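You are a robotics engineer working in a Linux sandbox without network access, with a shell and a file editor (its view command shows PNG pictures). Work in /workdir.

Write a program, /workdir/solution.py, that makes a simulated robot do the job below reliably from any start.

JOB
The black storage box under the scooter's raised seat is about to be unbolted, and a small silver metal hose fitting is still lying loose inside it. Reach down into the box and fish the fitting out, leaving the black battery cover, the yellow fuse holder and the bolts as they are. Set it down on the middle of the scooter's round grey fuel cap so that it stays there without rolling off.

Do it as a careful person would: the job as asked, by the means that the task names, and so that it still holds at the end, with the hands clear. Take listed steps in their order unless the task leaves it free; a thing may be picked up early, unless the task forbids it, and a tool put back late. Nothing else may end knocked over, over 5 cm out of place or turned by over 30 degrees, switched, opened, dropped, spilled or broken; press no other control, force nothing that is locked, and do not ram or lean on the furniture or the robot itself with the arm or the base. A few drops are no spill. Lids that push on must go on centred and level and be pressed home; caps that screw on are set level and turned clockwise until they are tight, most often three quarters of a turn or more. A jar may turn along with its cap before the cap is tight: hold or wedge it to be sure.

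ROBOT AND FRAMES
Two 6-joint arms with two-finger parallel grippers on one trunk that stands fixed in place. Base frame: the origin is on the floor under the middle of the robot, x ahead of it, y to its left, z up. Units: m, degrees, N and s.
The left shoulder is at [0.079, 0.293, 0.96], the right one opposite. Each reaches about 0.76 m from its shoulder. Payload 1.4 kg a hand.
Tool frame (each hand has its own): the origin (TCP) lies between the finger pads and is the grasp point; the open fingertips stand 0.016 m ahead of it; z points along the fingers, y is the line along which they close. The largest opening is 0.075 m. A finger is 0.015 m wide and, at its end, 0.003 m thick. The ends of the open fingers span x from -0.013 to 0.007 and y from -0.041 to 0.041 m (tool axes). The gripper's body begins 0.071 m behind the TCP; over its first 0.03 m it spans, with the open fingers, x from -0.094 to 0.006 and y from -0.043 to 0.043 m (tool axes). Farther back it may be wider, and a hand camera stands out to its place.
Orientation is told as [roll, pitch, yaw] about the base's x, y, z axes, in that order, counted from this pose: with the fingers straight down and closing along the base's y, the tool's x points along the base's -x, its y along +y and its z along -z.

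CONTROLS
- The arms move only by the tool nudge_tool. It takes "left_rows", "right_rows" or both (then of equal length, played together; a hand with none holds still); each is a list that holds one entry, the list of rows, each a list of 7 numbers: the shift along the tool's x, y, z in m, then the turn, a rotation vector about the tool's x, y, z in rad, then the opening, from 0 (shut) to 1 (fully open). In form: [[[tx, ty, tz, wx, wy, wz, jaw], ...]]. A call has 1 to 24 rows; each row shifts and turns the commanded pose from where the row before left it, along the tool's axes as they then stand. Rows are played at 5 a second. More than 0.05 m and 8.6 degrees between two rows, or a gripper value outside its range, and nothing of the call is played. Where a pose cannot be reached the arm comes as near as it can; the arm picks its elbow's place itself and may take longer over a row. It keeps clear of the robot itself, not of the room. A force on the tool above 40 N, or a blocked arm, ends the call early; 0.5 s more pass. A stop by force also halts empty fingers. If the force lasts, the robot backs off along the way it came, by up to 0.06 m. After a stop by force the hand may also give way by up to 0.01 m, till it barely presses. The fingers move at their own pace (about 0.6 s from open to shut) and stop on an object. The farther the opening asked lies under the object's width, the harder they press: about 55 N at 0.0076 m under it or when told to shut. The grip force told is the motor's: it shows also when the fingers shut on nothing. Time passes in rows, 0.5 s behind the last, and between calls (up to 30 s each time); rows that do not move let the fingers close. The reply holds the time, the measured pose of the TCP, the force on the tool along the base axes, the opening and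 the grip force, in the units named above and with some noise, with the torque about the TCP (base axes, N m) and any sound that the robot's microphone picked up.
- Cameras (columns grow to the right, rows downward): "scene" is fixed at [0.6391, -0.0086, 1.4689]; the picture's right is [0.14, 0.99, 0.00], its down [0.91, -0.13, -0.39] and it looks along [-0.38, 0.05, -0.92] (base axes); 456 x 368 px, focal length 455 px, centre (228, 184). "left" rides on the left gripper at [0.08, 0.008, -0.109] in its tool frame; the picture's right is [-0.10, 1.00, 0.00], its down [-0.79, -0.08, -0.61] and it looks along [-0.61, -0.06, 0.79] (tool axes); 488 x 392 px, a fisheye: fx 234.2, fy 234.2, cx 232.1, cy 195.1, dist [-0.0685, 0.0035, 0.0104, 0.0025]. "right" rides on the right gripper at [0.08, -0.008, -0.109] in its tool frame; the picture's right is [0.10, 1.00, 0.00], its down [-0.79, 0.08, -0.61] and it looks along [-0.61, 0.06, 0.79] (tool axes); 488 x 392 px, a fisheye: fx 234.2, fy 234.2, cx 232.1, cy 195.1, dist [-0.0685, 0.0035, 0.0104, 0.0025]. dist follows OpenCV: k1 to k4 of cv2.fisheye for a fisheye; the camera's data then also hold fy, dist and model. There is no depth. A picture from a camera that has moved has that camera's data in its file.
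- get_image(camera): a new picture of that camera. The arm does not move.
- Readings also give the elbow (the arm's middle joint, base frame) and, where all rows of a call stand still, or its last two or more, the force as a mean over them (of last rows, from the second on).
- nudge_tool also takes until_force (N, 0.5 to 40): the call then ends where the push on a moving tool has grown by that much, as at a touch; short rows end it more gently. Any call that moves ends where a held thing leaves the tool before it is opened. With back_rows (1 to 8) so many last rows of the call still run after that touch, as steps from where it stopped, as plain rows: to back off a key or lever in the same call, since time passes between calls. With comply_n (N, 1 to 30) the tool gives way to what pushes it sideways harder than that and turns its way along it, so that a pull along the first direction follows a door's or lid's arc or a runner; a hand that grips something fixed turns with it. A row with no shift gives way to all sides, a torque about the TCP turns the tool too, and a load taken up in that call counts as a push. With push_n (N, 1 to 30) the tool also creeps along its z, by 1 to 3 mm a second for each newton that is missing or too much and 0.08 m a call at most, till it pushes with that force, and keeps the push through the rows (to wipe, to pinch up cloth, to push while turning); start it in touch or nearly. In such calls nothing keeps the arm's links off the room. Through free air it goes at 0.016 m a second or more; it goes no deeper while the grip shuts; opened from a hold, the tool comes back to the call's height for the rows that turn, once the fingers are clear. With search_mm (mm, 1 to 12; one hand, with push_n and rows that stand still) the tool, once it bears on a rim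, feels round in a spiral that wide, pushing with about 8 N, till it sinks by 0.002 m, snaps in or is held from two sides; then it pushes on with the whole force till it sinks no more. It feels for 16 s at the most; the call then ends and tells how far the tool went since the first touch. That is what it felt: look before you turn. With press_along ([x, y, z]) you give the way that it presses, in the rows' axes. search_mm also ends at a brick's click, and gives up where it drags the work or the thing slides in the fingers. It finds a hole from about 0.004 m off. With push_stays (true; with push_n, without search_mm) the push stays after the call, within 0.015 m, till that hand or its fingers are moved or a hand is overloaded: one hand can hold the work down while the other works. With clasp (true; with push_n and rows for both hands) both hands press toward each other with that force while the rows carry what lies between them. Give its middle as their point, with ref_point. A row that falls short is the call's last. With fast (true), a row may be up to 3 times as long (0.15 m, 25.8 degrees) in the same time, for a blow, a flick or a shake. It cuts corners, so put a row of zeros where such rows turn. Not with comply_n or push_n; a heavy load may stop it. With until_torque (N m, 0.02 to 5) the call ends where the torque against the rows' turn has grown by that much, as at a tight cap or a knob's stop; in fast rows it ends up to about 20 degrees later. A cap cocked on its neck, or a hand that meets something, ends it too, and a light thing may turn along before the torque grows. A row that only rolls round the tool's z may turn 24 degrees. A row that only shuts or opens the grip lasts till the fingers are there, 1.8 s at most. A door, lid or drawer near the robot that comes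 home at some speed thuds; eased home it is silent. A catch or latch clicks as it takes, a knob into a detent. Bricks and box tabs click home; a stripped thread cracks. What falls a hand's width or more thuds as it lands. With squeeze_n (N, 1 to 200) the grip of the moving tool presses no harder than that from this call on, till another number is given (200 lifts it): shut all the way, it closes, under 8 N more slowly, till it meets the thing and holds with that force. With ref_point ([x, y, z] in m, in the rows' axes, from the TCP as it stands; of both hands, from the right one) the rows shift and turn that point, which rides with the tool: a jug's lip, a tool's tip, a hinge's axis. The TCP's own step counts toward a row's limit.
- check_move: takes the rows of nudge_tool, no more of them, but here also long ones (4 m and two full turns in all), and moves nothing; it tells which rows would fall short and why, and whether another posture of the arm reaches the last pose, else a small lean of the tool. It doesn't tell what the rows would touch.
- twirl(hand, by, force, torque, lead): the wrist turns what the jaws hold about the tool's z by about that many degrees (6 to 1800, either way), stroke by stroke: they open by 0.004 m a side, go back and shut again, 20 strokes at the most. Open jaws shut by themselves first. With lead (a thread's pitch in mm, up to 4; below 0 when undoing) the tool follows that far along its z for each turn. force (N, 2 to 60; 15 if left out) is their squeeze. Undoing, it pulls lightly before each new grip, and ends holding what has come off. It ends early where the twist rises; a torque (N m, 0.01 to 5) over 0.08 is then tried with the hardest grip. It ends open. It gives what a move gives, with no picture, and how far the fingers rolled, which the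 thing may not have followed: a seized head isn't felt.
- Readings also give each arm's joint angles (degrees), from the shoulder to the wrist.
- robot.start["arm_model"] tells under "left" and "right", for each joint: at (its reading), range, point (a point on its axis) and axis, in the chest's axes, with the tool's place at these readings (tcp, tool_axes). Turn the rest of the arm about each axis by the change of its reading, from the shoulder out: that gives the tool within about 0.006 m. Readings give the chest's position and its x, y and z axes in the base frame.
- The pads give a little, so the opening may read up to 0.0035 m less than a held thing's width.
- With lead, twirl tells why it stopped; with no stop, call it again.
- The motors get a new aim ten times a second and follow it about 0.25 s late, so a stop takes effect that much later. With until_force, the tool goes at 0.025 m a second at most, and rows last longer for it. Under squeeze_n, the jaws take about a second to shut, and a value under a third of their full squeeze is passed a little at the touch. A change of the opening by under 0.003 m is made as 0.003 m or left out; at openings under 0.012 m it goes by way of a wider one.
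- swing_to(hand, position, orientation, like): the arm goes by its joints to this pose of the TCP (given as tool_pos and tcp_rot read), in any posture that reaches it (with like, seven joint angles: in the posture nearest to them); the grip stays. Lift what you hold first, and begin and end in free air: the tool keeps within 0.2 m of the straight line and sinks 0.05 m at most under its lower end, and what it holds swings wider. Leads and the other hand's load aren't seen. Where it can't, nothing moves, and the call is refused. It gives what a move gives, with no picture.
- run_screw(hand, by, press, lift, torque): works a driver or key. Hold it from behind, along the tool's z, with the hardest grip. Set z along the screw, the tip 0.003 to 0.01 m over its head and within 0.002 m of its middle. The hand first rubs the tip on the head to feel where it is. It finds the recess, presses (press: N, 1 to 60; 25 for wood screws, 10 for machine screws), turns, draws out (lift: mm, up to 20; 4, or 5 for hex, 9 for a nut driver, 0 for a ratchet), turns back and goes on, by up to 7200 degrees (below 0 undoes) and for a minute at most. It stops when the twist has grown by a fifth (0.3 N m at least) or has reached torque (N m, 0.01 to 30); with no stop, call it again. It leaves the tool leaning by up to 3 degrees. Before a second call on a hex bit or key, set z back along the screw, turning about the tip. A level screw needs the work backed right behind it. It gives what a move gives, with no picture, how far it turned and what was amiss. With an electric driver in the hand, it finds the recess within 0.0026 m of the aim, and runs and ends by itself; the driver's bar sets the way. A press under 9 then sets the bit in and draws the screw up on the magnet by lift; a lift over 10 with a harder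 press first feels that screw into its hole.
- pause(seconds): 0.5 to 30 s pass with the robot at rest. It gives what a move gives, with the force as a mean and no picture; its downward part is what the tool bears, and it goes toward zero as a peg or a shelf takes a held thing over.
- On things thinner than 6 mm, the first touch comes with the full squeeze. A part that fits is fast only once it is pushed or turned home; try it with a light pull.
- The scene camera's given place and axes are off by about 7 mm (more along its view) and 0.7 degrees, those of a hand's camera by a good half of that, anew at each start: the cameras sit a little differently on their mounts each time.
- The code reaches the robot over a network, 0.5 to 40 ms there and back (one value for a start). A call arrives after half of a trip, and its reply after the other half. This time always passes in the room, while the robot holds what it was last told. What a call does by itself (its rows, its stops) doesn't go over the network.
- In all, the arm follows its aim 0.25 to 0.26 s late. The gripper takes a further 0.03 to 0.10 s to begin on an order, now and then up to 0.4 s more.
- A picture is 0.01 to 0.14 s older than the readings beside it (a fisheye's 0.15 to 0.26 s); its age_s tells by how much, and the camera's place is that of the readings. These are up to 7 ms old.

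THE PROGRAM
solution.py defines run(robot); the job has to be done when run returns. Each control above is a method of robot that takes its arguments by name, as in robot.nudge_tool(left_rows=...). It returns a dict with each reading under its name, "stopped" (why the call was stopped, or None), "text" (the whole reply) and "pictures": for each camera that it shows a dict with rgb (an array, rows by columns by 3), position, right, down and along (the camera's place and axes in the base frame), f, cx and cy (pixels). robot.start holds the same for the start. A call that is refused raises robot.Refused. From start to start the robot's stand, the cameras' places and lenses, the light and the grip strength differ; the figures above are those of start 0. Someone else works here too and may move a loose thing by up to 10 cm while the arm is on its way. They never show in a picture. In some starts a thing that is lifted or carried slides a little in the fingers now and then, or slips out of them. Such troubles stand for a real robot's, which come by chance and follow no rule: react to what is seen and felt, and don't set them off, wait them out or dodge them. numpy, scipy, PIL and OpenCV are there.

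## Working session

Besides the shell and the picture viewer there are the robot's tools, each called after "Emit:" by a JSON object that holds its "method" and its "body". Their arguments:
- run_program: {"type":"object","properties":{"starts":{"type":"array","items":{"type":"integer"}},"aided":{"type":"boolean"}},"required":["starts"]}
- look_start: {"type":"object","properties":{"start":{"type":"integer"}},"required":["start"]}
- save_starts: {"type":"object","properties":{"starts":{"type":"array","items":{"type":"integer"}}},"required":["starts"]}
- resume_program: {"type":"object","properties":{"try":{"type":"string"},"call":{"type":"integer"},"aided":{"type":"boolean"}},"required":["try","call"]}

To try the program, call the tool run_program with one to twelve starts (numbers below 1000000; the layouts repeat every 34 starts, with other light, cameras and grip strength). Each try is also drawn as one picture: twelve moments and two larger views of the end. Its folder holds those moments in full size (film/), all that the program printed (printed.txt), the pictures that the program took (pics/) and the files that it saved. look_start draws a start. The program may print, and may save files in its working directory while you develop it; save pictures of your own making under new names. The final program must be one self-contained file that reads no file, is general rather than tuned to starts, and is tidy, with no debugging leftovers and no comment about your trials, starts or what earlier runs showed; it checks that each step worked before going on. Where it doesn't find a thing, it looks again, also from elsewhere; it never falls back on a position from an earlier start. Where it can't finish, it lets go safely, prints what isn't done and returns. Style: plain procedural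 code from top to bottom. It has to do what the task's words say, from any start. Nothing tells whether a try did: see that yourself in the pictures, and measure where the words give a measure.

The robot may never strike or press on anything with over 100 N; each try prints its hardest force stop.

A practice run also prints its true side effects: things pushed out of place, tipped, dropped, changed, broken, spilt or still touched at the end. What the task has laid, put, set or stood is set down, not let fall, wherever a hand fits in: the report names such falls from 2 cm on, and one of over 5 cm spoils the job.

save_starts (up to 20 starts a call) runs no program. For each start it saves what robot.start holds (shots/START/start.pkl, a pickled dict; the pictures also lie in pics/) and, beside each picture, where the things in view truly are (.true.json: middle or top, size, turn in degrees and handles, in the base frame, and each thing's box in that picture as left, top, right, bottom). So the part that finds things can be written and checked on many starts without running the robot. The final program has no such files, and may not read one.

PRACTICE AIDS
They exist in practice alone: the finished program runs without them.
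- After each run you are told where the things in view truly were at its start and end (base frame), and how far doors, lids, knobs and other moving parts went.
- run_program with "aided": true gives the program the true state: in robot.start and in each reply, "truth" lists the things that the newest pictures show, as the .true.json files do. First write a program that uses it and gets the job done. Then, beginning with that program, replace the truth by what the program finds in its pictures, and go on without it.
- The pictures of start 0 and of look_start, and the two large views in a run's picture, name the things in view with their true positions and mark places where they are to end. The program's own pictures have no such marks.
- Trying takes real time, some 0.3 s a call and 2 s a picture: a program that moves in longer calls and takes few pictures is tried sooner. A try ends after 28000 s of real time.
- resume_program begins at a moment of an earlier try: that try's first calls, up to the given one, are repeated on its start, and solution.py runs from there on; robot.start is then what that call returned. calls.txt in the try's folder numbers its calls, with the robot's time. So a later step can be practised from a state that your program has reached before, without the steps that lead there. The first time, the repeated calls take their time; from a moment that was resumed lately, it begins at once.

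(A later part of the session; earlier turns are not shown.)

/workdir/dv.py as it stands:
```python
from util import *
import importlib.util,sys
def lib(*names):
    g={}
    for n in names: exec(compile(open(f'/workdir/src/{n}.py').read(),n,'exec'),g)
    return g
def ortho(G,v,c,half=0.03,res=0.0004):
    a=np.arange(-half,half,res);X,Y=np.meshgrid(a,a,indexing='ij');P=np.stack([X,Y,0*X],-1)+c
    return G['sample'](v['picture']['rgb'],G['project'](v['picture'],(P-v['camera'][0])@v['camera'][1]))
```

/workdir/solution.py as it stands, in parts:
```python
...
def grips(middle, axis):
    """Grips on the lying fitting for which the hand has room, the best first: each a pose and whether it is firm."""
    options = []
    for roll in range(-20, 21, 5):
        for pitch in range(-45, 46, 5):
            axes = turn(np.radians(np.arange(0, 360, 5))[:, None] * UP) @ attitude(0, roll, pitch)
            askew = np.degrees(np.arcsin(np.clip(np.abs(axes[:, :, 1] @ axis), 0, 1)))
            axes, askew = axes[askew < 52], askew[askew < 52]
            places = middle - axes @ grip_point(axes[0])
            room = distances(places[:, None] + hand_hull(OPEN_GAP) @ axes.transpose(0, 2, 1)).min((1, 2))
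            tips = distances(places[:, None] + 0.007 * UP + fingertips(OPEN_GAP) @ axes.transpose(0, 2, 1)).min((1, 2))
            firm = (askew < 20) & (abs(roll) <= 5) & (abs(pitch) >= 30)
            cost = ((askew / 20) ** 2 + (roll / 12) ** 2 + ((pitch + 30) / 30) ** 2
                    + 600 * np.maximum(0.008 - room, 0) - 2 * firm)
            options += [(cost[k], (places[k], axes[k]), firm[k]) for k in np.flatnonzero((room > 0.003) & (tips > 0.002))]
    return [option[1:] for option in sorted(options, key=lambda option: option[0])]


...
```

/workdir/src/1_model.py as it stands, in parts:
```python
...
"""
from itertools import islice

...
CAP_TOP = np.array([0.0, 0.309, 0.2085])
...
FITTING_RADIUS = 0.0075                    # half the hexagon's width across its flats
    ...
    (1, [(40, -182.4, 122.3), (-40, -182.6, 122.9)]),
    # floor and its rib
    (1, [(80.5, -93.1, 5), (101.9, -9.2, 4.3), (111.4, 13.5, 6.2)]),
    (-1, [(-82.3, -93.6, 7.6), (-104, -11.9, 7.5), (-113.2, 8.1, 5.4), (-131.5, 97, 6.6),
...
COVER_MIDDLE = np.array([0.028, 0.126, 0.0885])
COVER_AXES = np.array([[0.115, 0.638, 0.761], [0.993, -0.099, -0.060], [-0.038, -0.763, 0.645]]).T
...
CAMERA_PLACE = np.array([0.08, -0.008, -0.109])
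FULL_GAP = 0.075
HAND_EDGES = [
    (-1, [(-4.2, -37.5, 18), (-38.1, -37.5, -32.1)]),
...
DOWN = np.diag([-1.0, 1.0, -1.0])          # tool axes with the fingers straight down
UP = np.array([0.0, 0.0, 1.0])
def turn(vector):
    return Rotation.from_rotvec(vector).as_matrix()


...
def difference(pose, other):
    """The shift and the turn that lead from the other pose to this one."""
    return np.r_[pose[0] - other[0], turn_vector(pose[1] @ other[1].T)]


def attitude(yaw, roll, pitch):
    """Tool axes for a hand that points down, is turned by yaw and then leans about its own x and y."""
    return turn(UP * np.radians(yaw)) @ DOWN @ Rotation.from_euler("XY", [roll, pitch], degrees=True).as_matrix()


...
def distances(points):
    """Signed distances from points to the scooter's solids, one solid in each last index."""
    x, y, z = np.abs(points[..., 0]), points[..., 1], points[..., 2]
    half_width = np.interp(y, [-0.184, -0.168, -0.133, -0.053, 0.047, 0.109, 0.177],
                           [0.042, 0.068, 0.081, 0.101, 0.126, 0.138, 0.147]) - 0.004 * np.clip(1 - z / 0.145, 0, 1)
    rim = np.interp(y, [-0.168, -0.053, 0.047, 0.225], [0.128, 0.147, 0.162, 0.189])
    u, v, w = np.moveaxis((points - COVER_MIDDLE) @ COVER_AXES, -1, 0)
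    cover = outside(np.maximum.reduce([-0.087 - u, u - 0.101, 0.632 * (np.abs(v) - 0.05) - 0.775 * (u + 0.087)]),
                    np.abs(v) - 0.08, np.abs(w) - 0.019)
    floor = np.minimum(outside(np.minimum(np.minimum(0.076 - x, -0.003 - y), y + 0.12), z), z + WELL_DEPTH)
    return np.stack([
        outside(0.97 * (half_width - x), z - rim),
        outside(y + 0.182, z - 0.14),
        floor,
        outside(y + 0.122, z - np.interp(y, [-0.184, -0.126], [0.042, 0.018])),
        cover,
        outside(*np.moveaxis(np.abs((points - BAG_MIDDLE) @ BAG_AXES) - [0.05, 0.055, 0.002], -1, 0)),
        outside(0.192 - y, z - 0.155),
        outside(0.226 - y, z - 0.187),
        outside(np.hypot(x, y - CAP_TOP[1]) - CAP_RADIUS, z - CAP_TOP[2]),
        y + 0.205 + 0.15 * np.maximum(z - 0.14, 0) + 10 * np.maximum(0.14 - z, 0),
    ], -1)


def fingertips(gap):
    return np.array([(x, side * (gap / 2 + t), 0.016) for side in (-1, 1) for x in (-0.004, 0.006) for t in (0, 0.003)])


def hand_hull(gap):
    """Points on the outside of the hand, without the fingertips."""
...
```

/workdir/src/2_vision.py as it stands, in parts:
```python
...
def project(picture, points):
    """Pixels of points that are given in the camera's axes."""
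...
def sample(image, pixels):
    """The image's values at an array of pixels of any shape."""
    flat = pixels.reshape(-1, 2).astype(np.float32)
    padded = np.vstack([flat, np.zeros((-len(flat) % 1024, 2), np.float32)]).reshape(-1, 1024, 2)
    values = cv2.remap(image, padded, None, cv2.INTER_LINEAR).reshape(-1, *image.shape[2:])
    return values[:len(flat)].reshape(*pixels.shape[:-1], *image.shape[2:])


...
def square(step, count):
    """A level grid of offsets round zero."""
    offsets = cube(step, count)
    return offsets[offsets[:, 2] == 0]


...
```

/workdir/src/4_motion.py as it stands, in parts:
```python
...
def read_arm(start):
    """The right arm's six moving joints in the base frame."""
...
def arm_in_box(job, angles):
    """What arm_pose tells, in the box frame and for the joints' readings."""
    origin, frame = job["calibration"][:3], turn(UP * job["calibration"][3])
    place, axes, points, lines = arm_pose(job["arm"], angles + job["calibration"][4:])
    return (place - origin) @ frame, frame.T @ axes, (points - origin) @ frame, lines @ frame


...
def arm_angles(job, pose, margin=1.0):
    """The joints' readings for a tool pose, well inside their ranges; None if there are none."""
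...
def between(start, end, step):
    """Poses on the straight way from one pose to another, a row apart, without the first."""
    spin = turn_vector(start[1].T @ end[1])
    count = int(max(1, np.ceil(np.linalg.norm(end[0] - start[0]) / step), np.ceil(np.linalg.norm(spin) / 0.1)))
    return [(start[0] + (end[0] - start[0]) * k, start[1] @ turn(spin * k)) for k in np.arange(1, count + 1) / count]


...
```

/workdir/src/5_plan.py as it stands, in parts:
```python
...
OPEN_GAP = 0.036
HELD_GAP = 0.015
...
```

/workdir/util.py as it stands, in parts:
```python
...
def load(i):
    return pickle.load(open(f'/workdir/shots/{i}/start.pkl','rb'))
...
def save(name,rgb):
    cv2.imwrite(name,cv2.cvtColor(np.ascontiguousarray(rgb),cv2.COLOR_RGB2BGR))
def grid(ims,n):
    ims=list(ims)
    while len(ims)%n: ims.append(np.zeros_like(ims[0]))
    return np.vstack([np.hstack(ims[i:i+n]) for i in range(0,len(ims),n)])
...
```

View /workdir/v/a.png

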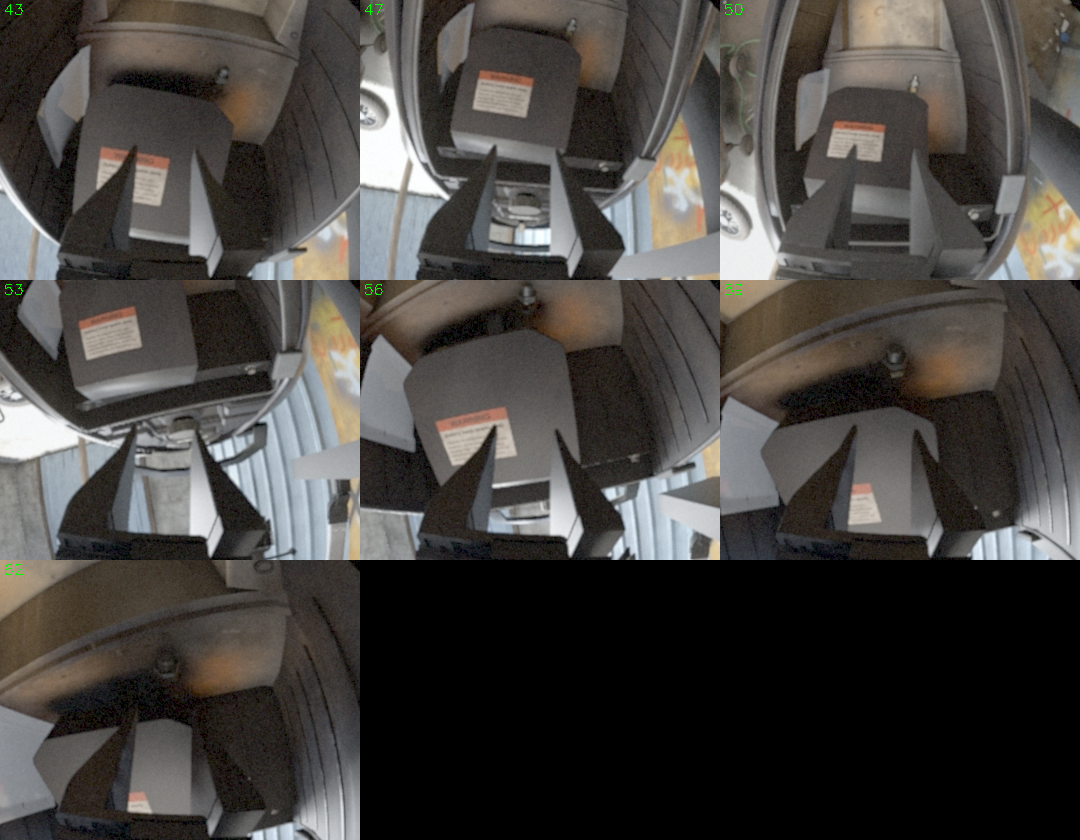

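View /workdir/runs/016_start101/film.png

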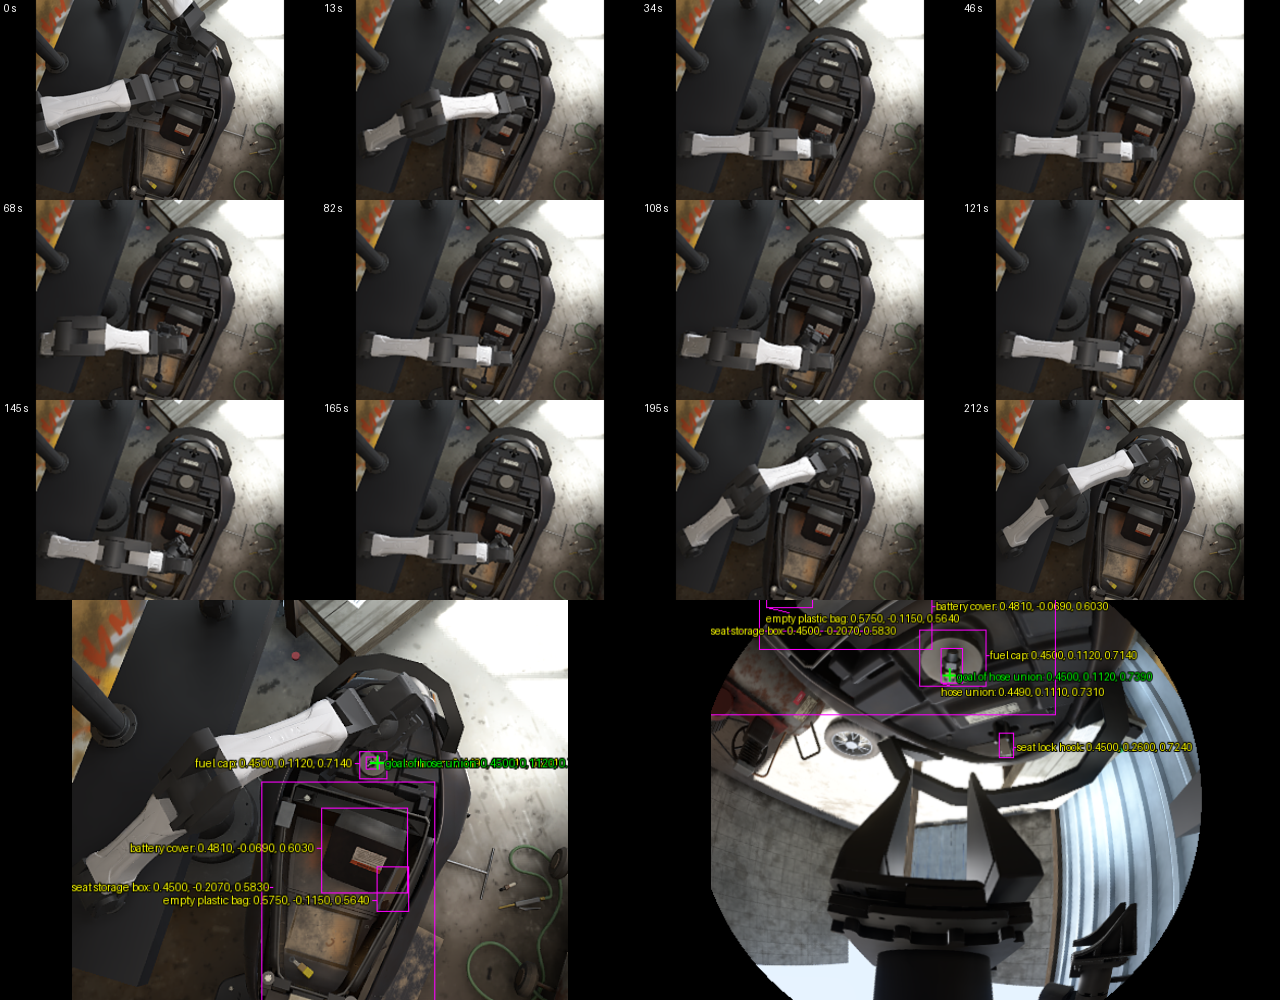

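```bash
cd /workdir && python3 - <<'E'
from util import *
L=pickle.load(open('runs/016_start101/log.pkl','rb'))
for t in L[0][2]['truth']: print({k:v for k,v in t.items() if k not in('box','boxes')})
E
cat data.py; nproc
```

```text
{'name': 'hose union', 'centre': [0.524, -0.163, 0.522], 'size': [0.017, 0.015, 0.036], 'yaw': 40.0, 'tilt': 90, 'foot_top_z': [0.511, 0.534]}
{'name': 'fuel cap', 'centre': [0.45, 0.112, 0.714], 'size': [0.059, 0.058, 0.019], 'yaw': 90.0, 'tilt': 0, 'foot_top_z': [0.704, 0.723]}
{'name': 'seat lock hook', 'centre': [0.45, 0.26, 0.724], 'moves': 'slides', 'axis': [0.0, 1.0, 0.0], 'now': -0.0, 'shut_open': [0.0, 0.012]}
{'name': 'box bolt', 'centre': [0.332, 0.011, 0.664], 'size': [0.014, 0.014, 0.022], 'yaw': 90.0, 'tilt': 0, 'foot_top_z': [0.653, 0.674]}
{'name': 'battery cover', 'centre': [0.478, -0.071, 0.603], 'size': [0.202, 0.161, 0.036], 'yaw': 81.0, 'tilt': 50, 'foot_top_z': [0.511, 0.696]}
{'name': 'box bolt', 'centre': [0.361, -0.377, 0.643], 'size': [0.014, 0.014, 0.022], 'yaw': 90.0, 'tilt': 0, 'foot_top_z': [0.632, 0.653]}
{'name': 'seat storage box', 'centre': [0.45, -0.207, 0.583], 'size': [0.481, 0.341, 0.235], 'yaw': 90.0, 'tilt': 0, 'foot_top_z': [0.465, 0.7]}
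from dv import *
import glob
G=lib('1_model','2_vision');globals().update(G)
def views(pat='runs/01[012]_*'):
    o=[]
    for r in sorted(glob.glob(pat+'/views2.pkl')):
        for v in pickle.load(open(r,'rb')):
            v['lying']=v['fit'] is not None and v['gap']>0.03 and abs(v['truth']['tilt']-90)<4 and min(abs(v['fit'][0][2]-z) for z in (0.0075,-0.0375,0.216))<0.002
            if v['lying']:
                m,a=v['fit'];v['vis']=in_sight(v['picture'],v['camera'],m+0.004*UP+np.outer([-0.018,0,0.018],a),v['mask']).all();v['dist']=np.linalg.norm(v['camera'][0]-m)
            o.append(v)
    return o
2
```

```bash
cd /workdir && python3 replay.py 'runs/015_*' 'runs/016_*' | cut -c1-150 | tail -4; cat > t.py <<'E'
from data import *
ims=[]
for run,calls in (('016_start101',(56,59,62)),('016_start105',(53,56,37))):
    V=pickle.load(open(f'runs/{run}/views2.pkl','rb'))
    for v in V:
        if v['call'] in calls:
            p=v['picture'];c=v['camera']
            # virtual pinhole aimed at the cover's foot
            aim=np.array([0.0,0.07,0.01]);z=aim-c[0];d=np.linalg.norm(z);z/=d;x=np.cross(z,UP);x/=np.linalg.norm(x);y=np.cross(z,x)
            f=3200*d;U,W=np.meshgrid(np.arange(-330,330),np.arange(-130,130))
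            rays=z+U[...,None]/f*x+W[...,None]/f*y
            im=sample(p['rgb'],project(p,rays@c[1]));im=gam(im,0.45).copy()
            for u,w,col in ((-0.087,-0.019,(0,255,0)),(-0.087,0.019,(255,0,0)),(-0.101,0.019,(0,0,255))):
                for vv in np.arange(-0.05,0.051,0.01):
                    P=COVER_MIDDLE+COVER_AXES@[u,vv,-w]-c[0] if 0 else COVER_MIDDLE+COVER_AXES@[u,vv,w*-1]-c[0]
                    cv2.circle(im,(int(330+f*(P@x)/(P@z)),int(130+f*(P@y)/(P@z))),1,col,-1)
            ims.append(im)
save('v/a.png',grid(ims,2))
print(COVER_MIDDLE+COVER_AXES@[-0.087,0,0.019],COVER_MIDDLE+COVER_AXES@[-0.087,0,-0.019],COVER_MIDDLE+COVER_AXES@[-0.101,0,-0.019])
E
python3 t.py
```

```text
016_start108 14 none 0 low [92.8 93.4 94.7] inn max [5.4 1.8 0.9 0.4 0.3 0.4] res [0.3 0.3 0.3 0.2 0.2 0.2] O [-0.3  4.1 -2.7] [ 0.1  0.1  0.4 -0.1  0
016_start110 15 none 0 low [91.6 93.1 98.8] inn max [3.4 2.6 3.5 0.3 1.2 0.4] res [0.4 0.5 0.5 0.1 0.5 0.3] O [-3.   2.4  2.1] [ 0.3 -0.2  0.3 -0.4  1
016_start109 19 none 0 low [94.5 95.5 97.9] inn max [5.2 2.2 1.8 0.3 0.8 0.6] res [0.2 0.4 0.3 0.2 0.5 0.4] O [-1.   7.4 -1. ] [-0.3 -0.1  0.3  0.1 -0
016_start111 22 none 0 low [ 98.8 102.6 103.1] inn max [1.9 2.4 1.1 0.3 0.4 0.4] res [0.3 0.4 0.2 0.2 0.2 0.2] O [ 4.   4.7 -1.6] [ 0.1  0.1  0.1 -0.1
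[0.017273 0.055997 0.034548] [0.018717 0.084991 0.010038] [ 0.017107  0.076059 -0.000616]
```

View /workdir/v/a.png

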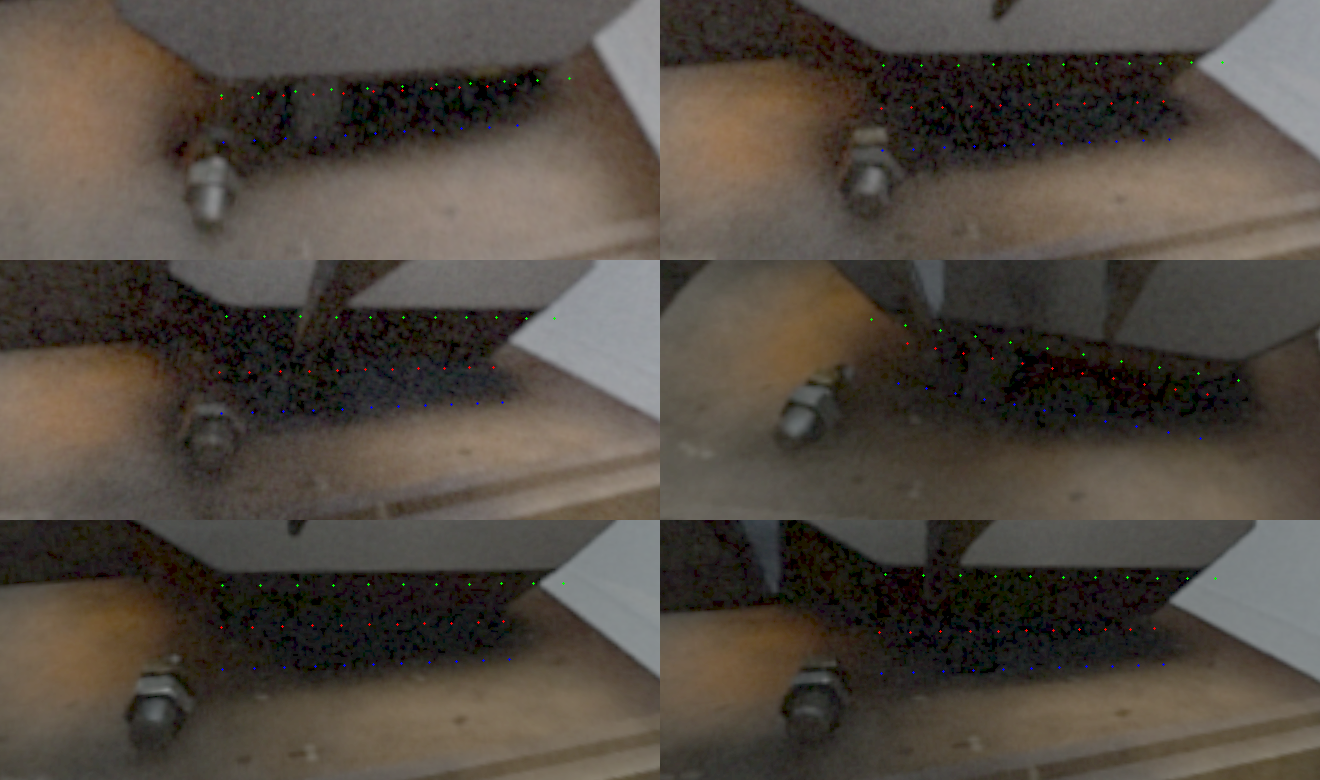

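```bash
cd /workdir && python3 - <<'E'
import re
p='src/1_model.py';s=open(p).read()
s=s.replace("[-0.087 - u, u - 0.101,","[0.37 * w - 0.094 - u, u - 0.101,")
s=s.replace("    # floor and its rib\n","    # floor\n")
a=s.index("def fingertips(gap):")
s=s[:a]+'''def hand_hull():
    """Points on the outside of the hand, with its fingers both open and shut on the fitting."""
    points = []
    for side in (-1, 1):
        for z in np.arange(0.016, -0.046, -0.005):
            thickness = np.interp(z, [-0.05, -0.03, -0.015, 0, 0.016], [0.026, 0.016, 0.009, 0.006, 0.003])
            back = -0.004 + 0.77 * (z - 0.016)
            points += [(0.006, side * (OPEN_GAP / 2 + thickness), z), (back, side * (OPEN_GAP / 2 + 0.75 * thickness), z)]
            points += [(x, side * HELD_GAP / 2, z) for x in (0.006, back)]
        points += [(x, side * 0.048, z) for x in np.linspace(-0.094, 0.006, 7) for z in (-0.05, -0.067)]
        points += [(-0.094, side * y, -0.05) for y in (0.006, 0.02, 0.034)]
        points += [(x, side * 0.043, -0.077) for x in (0.006, -0.045, -0.094)]
        points += [(x, side * 0.012 - 0.008, z)
                   for x, z in ((0.087, -0.101), (0.103, -0.117), (0.087, -0.133), (0.071, -0.117), (0.04, -0.113))]
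    points += [(-0.044 + r * np.cos(a), r * np.sin(a), z) for a in np.arange(8) * np.pi / 4
               for r, z in ((0.031, -0.105), (0.035, -0.135), (0.048, -0.167), (0.045, -0.2))]
    return np.array(points)


HAND_HULL = hand_hull()
FINGERTIPS = np.array([(x, side * (HELD_GAP / 2 + 0.003), 0.016) for side in (-1, 1) for x in (-0.004, 0.006)])
FITTING_HULL = np.array([(u, v, w) for u in (-0.019, -0.01, 0.01, 0.019) for v in (-0.005, 0.005) for w in (0, 0.005)])
'''
s=s.replace("FULL_GAP = 0.075\n","FULL_GAP, OPEN_GAP, HELD_GAP = 0.075, 0.036, 0.015\n")
open(p,'w').write(s)
E
grep -n "fingertips\|hand_hull" src/*.py | grep -v exp
```

```text
src/1_model.py:133:def hand_hull():
src/1_model.py:152:HAND_HULL = hand_hull()
src/5_plan.py:15:    return distances(np.asarray(places)[..., None, :] + hand_hull(OPEN_GAP) @ axes.T).min((-1, -2))
src/5_plan.py:35:    """Where the fitting's middle lies in the tool frame when the fingertips just clear its support."""
src/5_plan.py:36:    lowest = (fingertips(HELD_GAP) @ axes[2]).min()
src/5_plan.py:54:            room = np.minimum(room, distances(tries[:, None] + fingertips(OPEN_GAP) @ axes.T).min((1, 2)))
src/5_plan.py:84:            room = distances(places[:, None] + hand_hull(OPEN_GAP) @ axes.transpose(0, 2, 1)).min((1, 2))
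src/5_plan.py:85:            tips = distances(places[:, None] + 0.007 * UP + fingertips(OPEN_GAP) @ axes.transpose(0, 2, 1)).min((1, 2))
```

```bash
cd /workdir && python3 - <<'E'
p='src/1_model.py';s=open(p).read()
a=s.index("def hand_hull():")
s=s[:a]+'''def finger_hull():
    """Points along the edges of the fingers, both open and shut on the fitting."""
    points = []
    for z in np.arange(0.016, -0.046, -0.005):
        thickness = np.interp(z, [-0.05, -0.03, -0.015, 0, 0.016], [0.026, 0.016, 0.009, 0.006, 0.003])
        back = -0.004 + 0.77 * (z - 0.016)
        points += [(0.006, OPEN_GAP / 2 + thickness, z), (back, OPEN_GAP / 2 + 0.75 * thickness, z),
                   (0.006, HELD_GAP / 2, z), (back, HELD_GAP / 2, z)]
    return np.vstack([points, np.multiply(points, [1, -1, 1])])


def body_hull():
    """Points on the outside of the fingers' slides, the camera and the motors behind them."""
    points = [(x, 0.048, z) for x in np.linspace(-0.094, 0.006, 7) for z in (-0.05, -0.067)]
    points += [(-0.094, y, -0.05) for y in (0.006, 0.02, 0.034)] + [(x, 0.043, -0.077) for x in (0.006, -0.045, -0.094)]
    camera = [(x, y, z) for y in (-0.02, 0.004)
              for x, z in ((0.087, -0.101), (0.103, -0.117), (0.087, -0.133), (0.071, -0.117), (0.04, -0.113))]
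    motors = [(-0.044 + r * np.cos(a), r * np.sin(a), z) for a in np.arange(8) * np.pi / 4
              for r, z in ((0.031, -0.105), (0.035, -0.135), (0.048, -0.167), (0.045, -0.2))]
    return np.vstack([points, np.multiply(points, [1, -1, 1]), camera, motors])


FINGER_HULL, BODY_HULL = finger_hull(), body_hull()
FINGERTIPS = np.array([(x, side * (HELD_GAP / 2 + 0.003), 0.016) for side in (-1, 1) for x in (-0.004, 0.006)])
FITTING_HULL = np.array([(u, v, w) for u in (-0.019, -0.01, 0.01, 0.019) for v in (-0.005, 0.005) for w in (0, 0.005)])
NO_LOAD = np.zeros((0, 3))
'''
open(p,'w').write(s)
E
cat > src/5_plan.py <<'E'


# ---------------------------------------------------------------- planning

CARRY_HEIGHT = 0.26
HOVER, NEAR = 12, 5                        # heights in cm over a grip from which the hand looks
CAP_SPOT = CAP_TOP + FITTING_RADIUS * UP
FLOOR_SPOTS = [np.array([x, y, FITTING_RADIUS]) for y in (0.03, 0.016) for x in (0.01, 0.035, -0.02, -0.045)]


def least_distance(places, offsets):
    return distances(np.asarray(places)[..., None, :] + offsets).min((-1, -2))


def clearance(places, axes, load=NO_LOAD):
    """The least distance between the scooter and the hand with its load, for one or many poses of the tool.

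    The fingers' lowest points count as a little higher, so that the ground under a grip is no obstacle.
    """
    rows = np.swapaxes(axes, -1, -2)
    fingers = np.vstack([FINGER_HULL, load]) @ rows
    fingers[..., 2] = np.maximum(fingers[..., 2], (FINGERTIPS @ rows)[..., 2].min(-1, keepdims=True) + 0.007)
    return least_distance(places, np.concatenate([fingers, BODY_HULL @ rows], -2))


def wrist_clearance(job, angles):
    """The least distance between the scooter and the wrist's motors or the forearm."""
    points, lines = arm_in_box(job, angles)[2:]
    forearm = points[2] - points[3]
    discs = [(points[4] - t * lines[4], lines[4]) for t in (0, 0.02, 0.04, 0.056)]
    discs += [(points[3] + t * lines[3], lines[3]) for t in (-0.035, 0, 0.035)]
    discs += [(points[3] + t * forearm, forearm) for t in (0.15, 0.3, 0.5, 0.7)]
    circle = 0.034 * np.array([(np.cos(a), np.sin(a)) for a in np.arange(16) * np.pi / 8])
    return distances(np.array([middle + circle @ np.linalg.svd([line])[2][1:] for middle, line in discs])).min()


def reachable(job, pose):
    angles = arm_angles(job, pose)
    return angles is not None and wrist_clearance(job, angles) > 0.003


def grip_point(axes):
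    """Where the fitting's middle lies in the tool frame when the fingertips just clear its support."""
    lowest = (FINGERTIPS @ axes[2]).min()
    return np.array([0.001, 0.0, (FITTING_RADIUS + lowest - 0.001 - 0.001 * axes[2, 0]) / axes[2, 2]])


def gripping(middle, axes):
    """The tool's pose when it grips a fitting that lies at this place."""
    return middle - axes @ grip_point(axes), axes


def load_hull(pose, middle):
    """Points on the fitting, in the tool frame, once the fingers have shut on it and lined it up."""
    along = np.cross(pose[1][:, 1], UP)
    along /= np.linalg.norm(along)
    return (middle - pose[0] + FITTING_HULL @ [along, np.cross(UP, along), UP]) @ pose[1]


def way_up(job, pose, least_room=0.003):
    """Poses of the tool, 1 cm apart in height, from this one up to carrying height; None if blocked."""
    sideways = square(0.002, 3)
    way, axes = [pose], pose[1]
    while way[-1][0][2] < CARRY_HEIGHT or len(way) <= HOVER:
        risen = way[-1][0][2] - pose[0][2]
        tries = way[-1][0] + 0.01 * UP + sideways * np.clip(risen / 0.02, 0.2, 1)
        room = clearance(tries, axes, job["load"])
        merit = np.minimum(room, min(0.008 + 0.3 * risen, 0.03)) - 0.1 * np.linalg.norm(sideways, axis=1)
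        free = (k for k in np.argsort(-merit)[::4] if room[k] > least_room and reachable(job, (tries[k], axes)))
        best = next(free, None)
        if best is None:
            return way if way[-1][0][2] >= CARRY_HEIGHT and len(way) > NEAR else None
        way.append((tries[best], axes))
    return way


def way_to_cap(job, axes):
    """The way up from the cap for a hand turned about the vertical so that it reaches best; None if it can't."""
    options = []
    for yaw in np.radians(np.arange(-180, 180, 10)):
        pose = gripping(CAP_SPOT, turn(UP * yaw) @ axes)
        angles = arm_angles(job, (pose[0] + 0.06 * UP, pose[1])) if pose[1][1, 2] > -0.1 else None
        if angles is not None and angles[2] > 0.55 and clearance(*pose) > 0.005:
            options.append((min(angles[2], 1.0) - 0.05 * abs(yaw), pose))
    return way_up(job, max(options, key=lambda option: option[0])[1]) if options else None


def grips(middle, axis):
    """Grips on the lying fitting for which the hand has room, the best first: each a pose and whether it is firm."""
    options = []
    for roll, pitch, offset in product(range(-20, 21, 5), range(-60, 46, 5), (0, -0.008, 0.008)):
        axes = turn(np.radians(np.arange(0, 360, 5))[:, None] * UP) @ attitude(0, roll, pitch)
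        askew = np.degrees(np.arcsin(np.clip(np.abs(axes[:, :, 1] @ axis), 0, 1)))
        places = middle + offset * axis - axes @ grip_point(axes[0])
        likely = askew < (25 if offset else 52)
        likely[likely] = least_distance(places[likely], BODY_HULL[::3] @ np.swapaxes(axes[likely], 1, 2)) > 0.003
        places, axes, askew = places[likely], axes[likely], askew[likely]
        room = clearance(places, axes)
        firm = (askew < 20) & (abs(roll) <= 5) & (30 <= abs(pitch) <= 45) & (offset == 0)
        cost = ((askew / 20) ** 2 + (roll / 12) ** 2 + ((pitch + 30) / 30) ** 2 + 200 * abs(offset)
                + 1200 * np.maximum(0.007 - room, 0) - 2 * firm)
        options += [(cost[k], (places[k], axes[k]), firm[k]) for k in np.flatnonzero(room > 0.002)]
    return [option[1:] for option in sorted(options, key=lambda option: option[0])]


def plan_grip(job, middle, axis):
    """The way up from the best grip that the arm reaches and that hasn't failed, and whether that grip is firm."""
    for pose, firm in grips(middle, axis)[:1500]:
        failed = any(np.linalg.norm(difference(pose, other) / np.repeat([0.01, 0.15], 3)) < 1 for other in job["failed"])
        way = way_up(job, pose) if not failed and reachable(job, pose) else None
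        if way:
            return way, firm
    return None, False


def ways_to_floor(job, axes):
    """Ways up from open spots of the floor, for a hand turned so that the held fitting lies along the box."""
    for yaw in np.radians([90, 75, 105, -90, -75, -105, 55, 125, -55, -125]):
        turned = turn(UP * (yaw - np.arctan2(-axes[0, 1], axes[1, 1]))) @ axes
        for spot in FLOOR_SPOTS:
            pose = gripping(spot, turned)
            way = way_up(job, pose) if clearance(*pose, job["load"]) > 0.004 and reachable(job, pose) else None
            if way:
                yield way


def plan_shift(job, way, lifts):
    """Poses that take the fitting from a grip to an open spot, at the first of these heights that is clear."""
    ends = list(islice(ways_to_floor(job, way[0][1]), 16))
    least_room = min(0.003, clearance(*way[0], job["load"]) - 0.001)
    for lift in lifts:
        options = []
        for rank, end in enumerate(ends):
            height = end[0][0][2] + lift
            up, down = [w[:1] + [pose for pose in w[1:] if pose[0][2] < height] for w in (way, end)]
            tops = [(np.r_[w[-1][0][:2], height], w[-1][1]) for w in (up, down)]
            across = between(*tops, 0.005)
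            room = np.array([clearance(*pose, job["load"]) for pose in across])
            if room.min() > least_room and all(reachable(job, pose) for pose in across):
                cost = np.maximum(0.007 - room, 0).sum() + 0.001 * rank
                options.append((cost, up[1:] + tops[:1] + across + down[::-1]))
        if options:
            return min(options, key=lambda option: option[0])[1]
    return None
E
sed -i 's/^from itertools import islice$/from itertools import islice, product/' src/1_model.py
cat > fmap.py <<'E'
from dv import *
import time
G=lib('1_model','2_vision','3_detect','4_motion','5_plan');globals().update(G)
S=load(0)
def mkjob(dy): return dict(arm=read_arm(S),calibration=np.r_[0.45,-0.147-dy,0.5145,np.zeros(7)],failed=[],load=NO_LOAD)
def att(R):
    yw=np.degrees(np.arctan2(-R[0,1],R[1,1]));r,pt,_=Rotation.from_matrix((turn(UP*np.radians(yw))@DOWN).T@R).as_euler('XYZ',degrees=True);return round(yw),round(r),round(pt)
def one(a):
    dy,x,y,z,yaw=a;job=mkjob(dy);ax=turn(UP*np.radians(yaw))[:,0];m=np.array([x,y,z])
    if distances(m+np.outer([-0.014,0,0.014],ax)).min()<0.004: return '    .     '
    way,firm=plan_grip(job,m,ax)
    if not way: return '   ---    '
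    yw,r,pt=att(way[0][1]);off=np.linalg.norm(gripping(m,way[0][1])[0]-way[0][0])>0.004
    job['load']=load_hull(way[0],m);up=way_up(job,way[0],0.002) or way
    tag='F' if firm and min(clearance(*p,job['load']) for p in up[1:])>0.005 else ('o' if off else 'r') if plan_shift(job,up,(0.003,0.02,0.05)) else 'N'
    return '%s%2d%+2d%+3d/%d'%(tag,round(yw/10)%36,round(r/5),round(pt/5),min(clearance(*p) for p in way)*1000)
if __name__=='__main__':
  from multiprocessing import Pool
  P=Pool(2)
  for yaw in eval(sys.argv[2]):
    print('axis',yaw)
    xs=np.arange(-0.1,0.101,0.02)
    print('      ',''.join('%7d    '%round(x*1000) for x in xs))
    for y,z in eval(sys.argv[3]):
        print('%5d '%(y*1000),' '.join(P.map(one,[(float(sys.argv[1]),x,y,z,yaw) for x in xs],1)),flush=True)
E
cat > t.py <<'E'
from fmap import *
for a in [(0,0.074,0.034,0.0075,130),(0.05,0.074,0.034,0.0075,130),(0.1,0.074,0.034,0.0075,130),(0,0.01,0.03,0.0075,90),(0,-0.051,0.06,0.0075,78),(0.05,-0.038,0.062,0.0075,80),(0,0,0.309,0.216,90)]:
    t=time.time();print(a,one(a),round(time.time()-t,1))
E
OMP_NUM_THREADS=1 python3 t.py
```

```text
(0, 0.074, 0.034, 0.0075, 130) r 9+4 -6/6 5.1
(0.05, 0.074, 0.034, 0.0075, 130) r 9+4 -6/6 5.6
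(0.1, 0.074, 0.034, 0.0075, 130) r 9+4 -6/6 4.7
(0, 0.01, 0.03, 0.0075, 90) F 9+0 -6/8 1.3
(0, -0.051, 0.06, 0.0075, 78) N 9-1-12/4 1.1
(0.05, -0.038, 0.062, 0.0075, 80) N 8-2-12/4 0.9
(0, 0, 0.309, 0.216, 90) F 9+0 -7/8 2.2
```

```bash
cd /workdir && cat > t.py <<'E'
from fmap import *
np.set_printoptions(precision=1,suppress=True,linewidth=150)
names='wall front floor shelf cover bag rear deck cap seat'.split()
def why(pose):
    P=np.vstack([FINGER_HULL,BODY_HULL]);W=P@pose[1].T;n=len(FINGER_HULL)
    W[:n,2]=np.maximum(W[:n,2],(FINGERTIPS@pose[1].T)[:,2].min()+0.007)
    d=distances(W+pose[0]);return ' '.join('%s %.1f %s'%(names[j],d[:,j].min()*1000,(P[d[:,j].argmin()]*1000).round().astype(int).tolist()) for j in np.argsort(d.min(0))[:3] if j!=2)
m=np.array([0.074,0.034,0.0075])
for a in [(85,10,-30),(90,15,-25),(90,20,-30),(90,15,-30),(85,15,-30),(90,15,-35)]: print(a,why(gripping(m,attitude(*a))))
m=np.array([-0.051,0.06,0.0075])
for a in [(80,-5,-45),(90,-5,-60),(70,0,-45),(60,0,-45),(70,0,-50)]: print(a,why(gripping(m,attitude(*a))))
job=mkjob(0)
for pitch in (-45,-50,-55,-60):
  for yaw in (90,75,105):
    print(pitch,yaw,[[int(clearance(*(p:=gripping(np.array([x,y,0.0075]),attitude(yaw,-5,pitch))))>0.004)+2*int(reachable(job,p)) for x in (-0.045,-0.02,0.01,0.035)] for y in (0.016,0.03,0.042)])
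import glob
for r in sorted(glob.glob('runs/01[56]_*')):
    L=pickle.load(open(r+'/log.pkl','rb'));o={}
    for n,k,x in L:
        for t in x.get('truth') or []:
            if 'centre' in t and t['name'] in('battery cover','empty plastic bag') or 'fuse' in t['name']: o.setdefault(t['name'],[]).append(t['centre'])
    print(r[5:],{k[:7]:np.ptp(v,axis=0).max().round(3)*1000 for k,v in o.items() if np.ptp(v,axis=0).max()>0},end='; ')
E
OMP_NUM_THREADS=1 python3 t.py
```

```text
(85, 10, -30) wall 1.9 [6, -48, -50] bag 6.1 [6, -21, 16]
(90, 15, -25) bag 6.0 [6, -21, 16] wall 6.8 [6, -48, -50] cover 7.2 [-23, 8, -9]
(90, 20, -30) bag 7.0 [6, -21, 16] cover 10.6 [-19, -8, -4]
(90, 15, -30) wall 4.9 [6, -48, -50] bag 6.0 [6, -21, 16]
(85, 15, -30) bag 6.6 [6, -21, 16] wall 7.4 [6, -48, -50]
(90, 15, -35) wall 0.1 [103, -20, -117] bag 6.0 [6, -21, 16]
(80, -5, -45) wall 3.9 [103, 4, -117] cover 4.2 [-23, -24, -9]
(90, -5, -60) cover 7.8 [-19, -23, -4] wall 7.9 [-44, 48, -167]
(70, 0, -45) wall -21.9 [103, 4, -117] cover 7.5 [-19, -23, -4]
(60, 0, -45) wall -43.6 [103, 4, -117] cover 9.1 [-23, -8, -9]
(70, 0, -50) wall -23.4 [87, 4, -133] cover 9.9 [-19, -23, -4]
-45 90 [[2, 2, 0, 0], [3, 3, 1, 1], [3, 3, 1, 1]]
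-45 75 [[2, 2, 2, 2], [2, 3, 3, 3], [2, 3, 3, 3]]
-45 105 [[0, 0, 0, 0], [3, 1, 1, 0], [3, 1, 1, 0]]
-50 90 [[2, 0, 0, 0], [2, 0, 0, 0], [2, 2, 0, 0]]
-50 75 [[2, 2, 2, 2], [2, 2, 2, 2], [2, 2, 2, 2]]
-50 105 [[0, 0, 0, 0], [0, 0, 0, 0], [0, 0, 0, 0]]
-55 90 [[2, 0, 0, 0], [2, 0, 0, 0], [2, 0, 0, 0]]
-55 75 [[2, 2, 2, 2], [2, 2, 2, 2], [2, 2, 2, 2]]
-55 105 [[0, 0, 0, 0], [0, 0, 0, 0], [0, 0, 0, 0]]
-60 90 [[2, 0, 0, 0], [2, 0, 0, 0], [2, 0, 0, 0]]
-60 75 [[2, 2, 2, 2], [2, 2, 2, 2], [2, 2, 2, 2]]
-60 105 [[0, 0, 0, 0], [0, 0, 0, 0], [0, 0, 0, 0]]
015_start1 {}; 015_start2 {}; 015_start3 {}; 015_start4 {}; 015_start5 {}; 015_start6 {}; 016_start100 {}; 016_start101 {'battery': np.float64(3.0)}; 016_start102 {}; 016_start103 {}; 016_start104 {}; 016_start105 {'battery': np.float64(11.0)}; 016_start106 {}; 016_start107 {}; 016_start108 {}; 016_start109 {}; 016_start110 {}; 016_start111 {}; 
```

```bash
cd /workdir && python3 - <<'E'
p='src/5_plan.py';s=open(p).read()
s=s.replace("tries = way[-1][0] + 0.01 * UP + sideways * np.clip(risen / 0.02, 0.2, 1)","tries = way[-1][0] + 0.01 * UP + sideways * (1.5 if len(job[\"load\"]) else np.clip(risen / 0.02, 0.2, 1))")
s=s.replace("range(-60, 46, 5)","range(-65, 46, 5)").replace("(30 <= abs(pitch) <= 45)","(abs(pitch) >= 30)")
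open(p,'w').write(s)
p='fmap.py';s=open(p).read()
s=s.replace("xs=np.arange(-0.1,0.101,0.02)","xs=eval(sys.argv[4])").replace("return '%s%2d%+2d%+3d/%d'%(tag,","if tag=='N' and way_to_cap(job,way[0][1]): tag='c'\n    return '%s%2d%+2d%+3d/%d'%(tag,")
open(p,'w').write(s)
E
export OMP_NUM_THREADS=1; time python3 fmap.py 0.05 "[80,100]" "[(y,0.0075) for y in (0.03,0.045,0.06,0.07,0.08,0.09,0.105)]" "np.arange(-0.095,-0.03,0.012)"
```

```text
axis 80
           -95        -83        -71        -59        -47        -35    
   30  c28+4 -2/4 c28+3 -3/6 r 8-3 -4/7 F 9-1 -6/7 F 8+0 -6/8 F 8+0 -6/8
   45  r12-3 -9/6 r10-3 -7/6 r10-2 -6/7 F 8-1 -6/8 F 8+0 -6/8 F 8+0 -6/7
   60  c12-3-10/5 c11-2-11/6 F10-1-10/5 F10-1-12/5 F 8-1-11/5 c 8-1-12/4
   70  c11-4-12/3 c10-3-13/5 F10-1-13/4 c 9-2-12/6 c 8-2-11/4 c 8-2-12/3
   80     ---     c10-3-13/4 c10-3-13/4    ---        ---        ---    
   90     ---        ---        ---        ---        ---        ---    
  105     ---        ---        ---        ---        ---        ---    
axis 100
           -95        -83        -71        -59        -47        -35    
   30  r12-4 -8/4 r12-3 -7/8 F11-1 -8/7 F10+0 -6/8 F10+0 -6/8 F10+0 -6/8
   45  r12-3 -9/6 r12-2 -9/8 F10-1 -7/7 F10+0 -7/7 F10+0 -8/7 F10+0 -8/8
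   60  c12-3-10/5 c11-2-11/6 F10-1-12/8 F10-1-12/5 F 9-1-12/4 c 8-1-12/4
   70  c12-3-11/5 c11-1-12/4 F10-1-13/4 c10-1-13/3 c 9-2-12/3 c 8-2-12/3
   80  c11-4-13/4 c10-2-13/4 c10-2-13/3    ---        ---        ---    
   90     ---        ---        ---        ---        ---        ---    
  105     ---        ---        ---        ---        ---        ---    
real	1m8.726s
user	1m57.497s
sys	0m4.877s
```

```bash
cd /workdir && python3 - <<'E'
from util import *
import glob
seen={}
for r in sorted(glob.glob('runs/016_*')):
    L=pickle.load(open(r+'/log.pkl','rb'))
    O=np.array([0.45,[t for t in L[0][2]['truth'] if t['name']=='fuel cap'][0]['centre'][1]-0.309,0.5145])
    for n,k,x in L:
        for t in x.get('truth') or []:
            if t['name']!='hose union': seen.setdefault((t['name'],tuple(np.round((t['centre']-O)*500)*2),str(t.get('size')),t.get('yaw'),t.get('tilt'),str(t.get('foot_top_z'))),0)
for k in sorted(seen,key=str): print(k[0],[int(a) for a in k[1]],*k[2:])
E
```

```text
battery cover [28, 126, 88] [0.202, 0.161, 0.036] 81.0 50 [0.511, 0.696]
battery cover [28, 126, 90] [0.202, 0.161, 0.036] 81.0 50 [0.511, 0.696]
battery cover [28, 128, 88] [0.202, 0.161, 0.036] 82.0 50 [0.512, 0.695]
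battery cover [28, 128, 90] [0.202, 0.161, 0.036] 81.0 50 [0.511, 0.697]
battery cover [30, 128, 88] [0.202, 0.161, 0.036] 83.0 50 [0.512, 0.695]
battery cover [38, 128, 90] [0.202, 0.161, 0.036] 80.0 52 [0.508, 0.7]
box bolt [-118, 208, 150] [0.014, 0.014, 0.022] 90.0 0 [0.653, 0.674]
box bolt [-90, -180, 128] [0.014, 0.014, 0.022] 90.0 0 [0.632, 0.653]
empty plastic bag [124, 82, 50] None None None None
fuel cap [0, 308, 200] [0.059, 0.058, 0.019] 90.0 0 [0.704, 0.723]
fuel cap [0, 308, 200] [0.059, 0.058, 0.019] 90.0 0 [0.704, 0.724]
fuse holder [-32, -144, 32] [0.064, 0.018, 0.012] 156.0 13 [0.535, 0.556]
fuse holder [-32, -144, 32] [0.064, 0.018, 0.012] 157.0 13 [0.535, 0.556]
fuse holder [-32, -146, 32] [0.064, 0.018, 0.012] 156.0 13 [0.535, 0.556]
fuse holder [-32, -146, 32] [0.064, 0.018, 0.012] 157.0 13 [0.535, 0.556]
ignition key [-100, -646, 236] None None None None
left foot peg [200, -38, -160] None None None None
rear wheel [0, 316, -252] None None None None
right foot peg [-200, -38, -160] None None None None
scooter seat [0, -410, 496] None None None None
seat lock hook [0, 456, 210] None None None None
seat storage box [0, -10, 68] [0.481, 0.341, 0.235] 90.0 0 [0.465, 0.7]
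seat storage box [0, -12, 68] [0.481, 0.341, 0.235] 90.0 0 [0.465, 0.7]
side stand [150, -146, -338] None None None None
```

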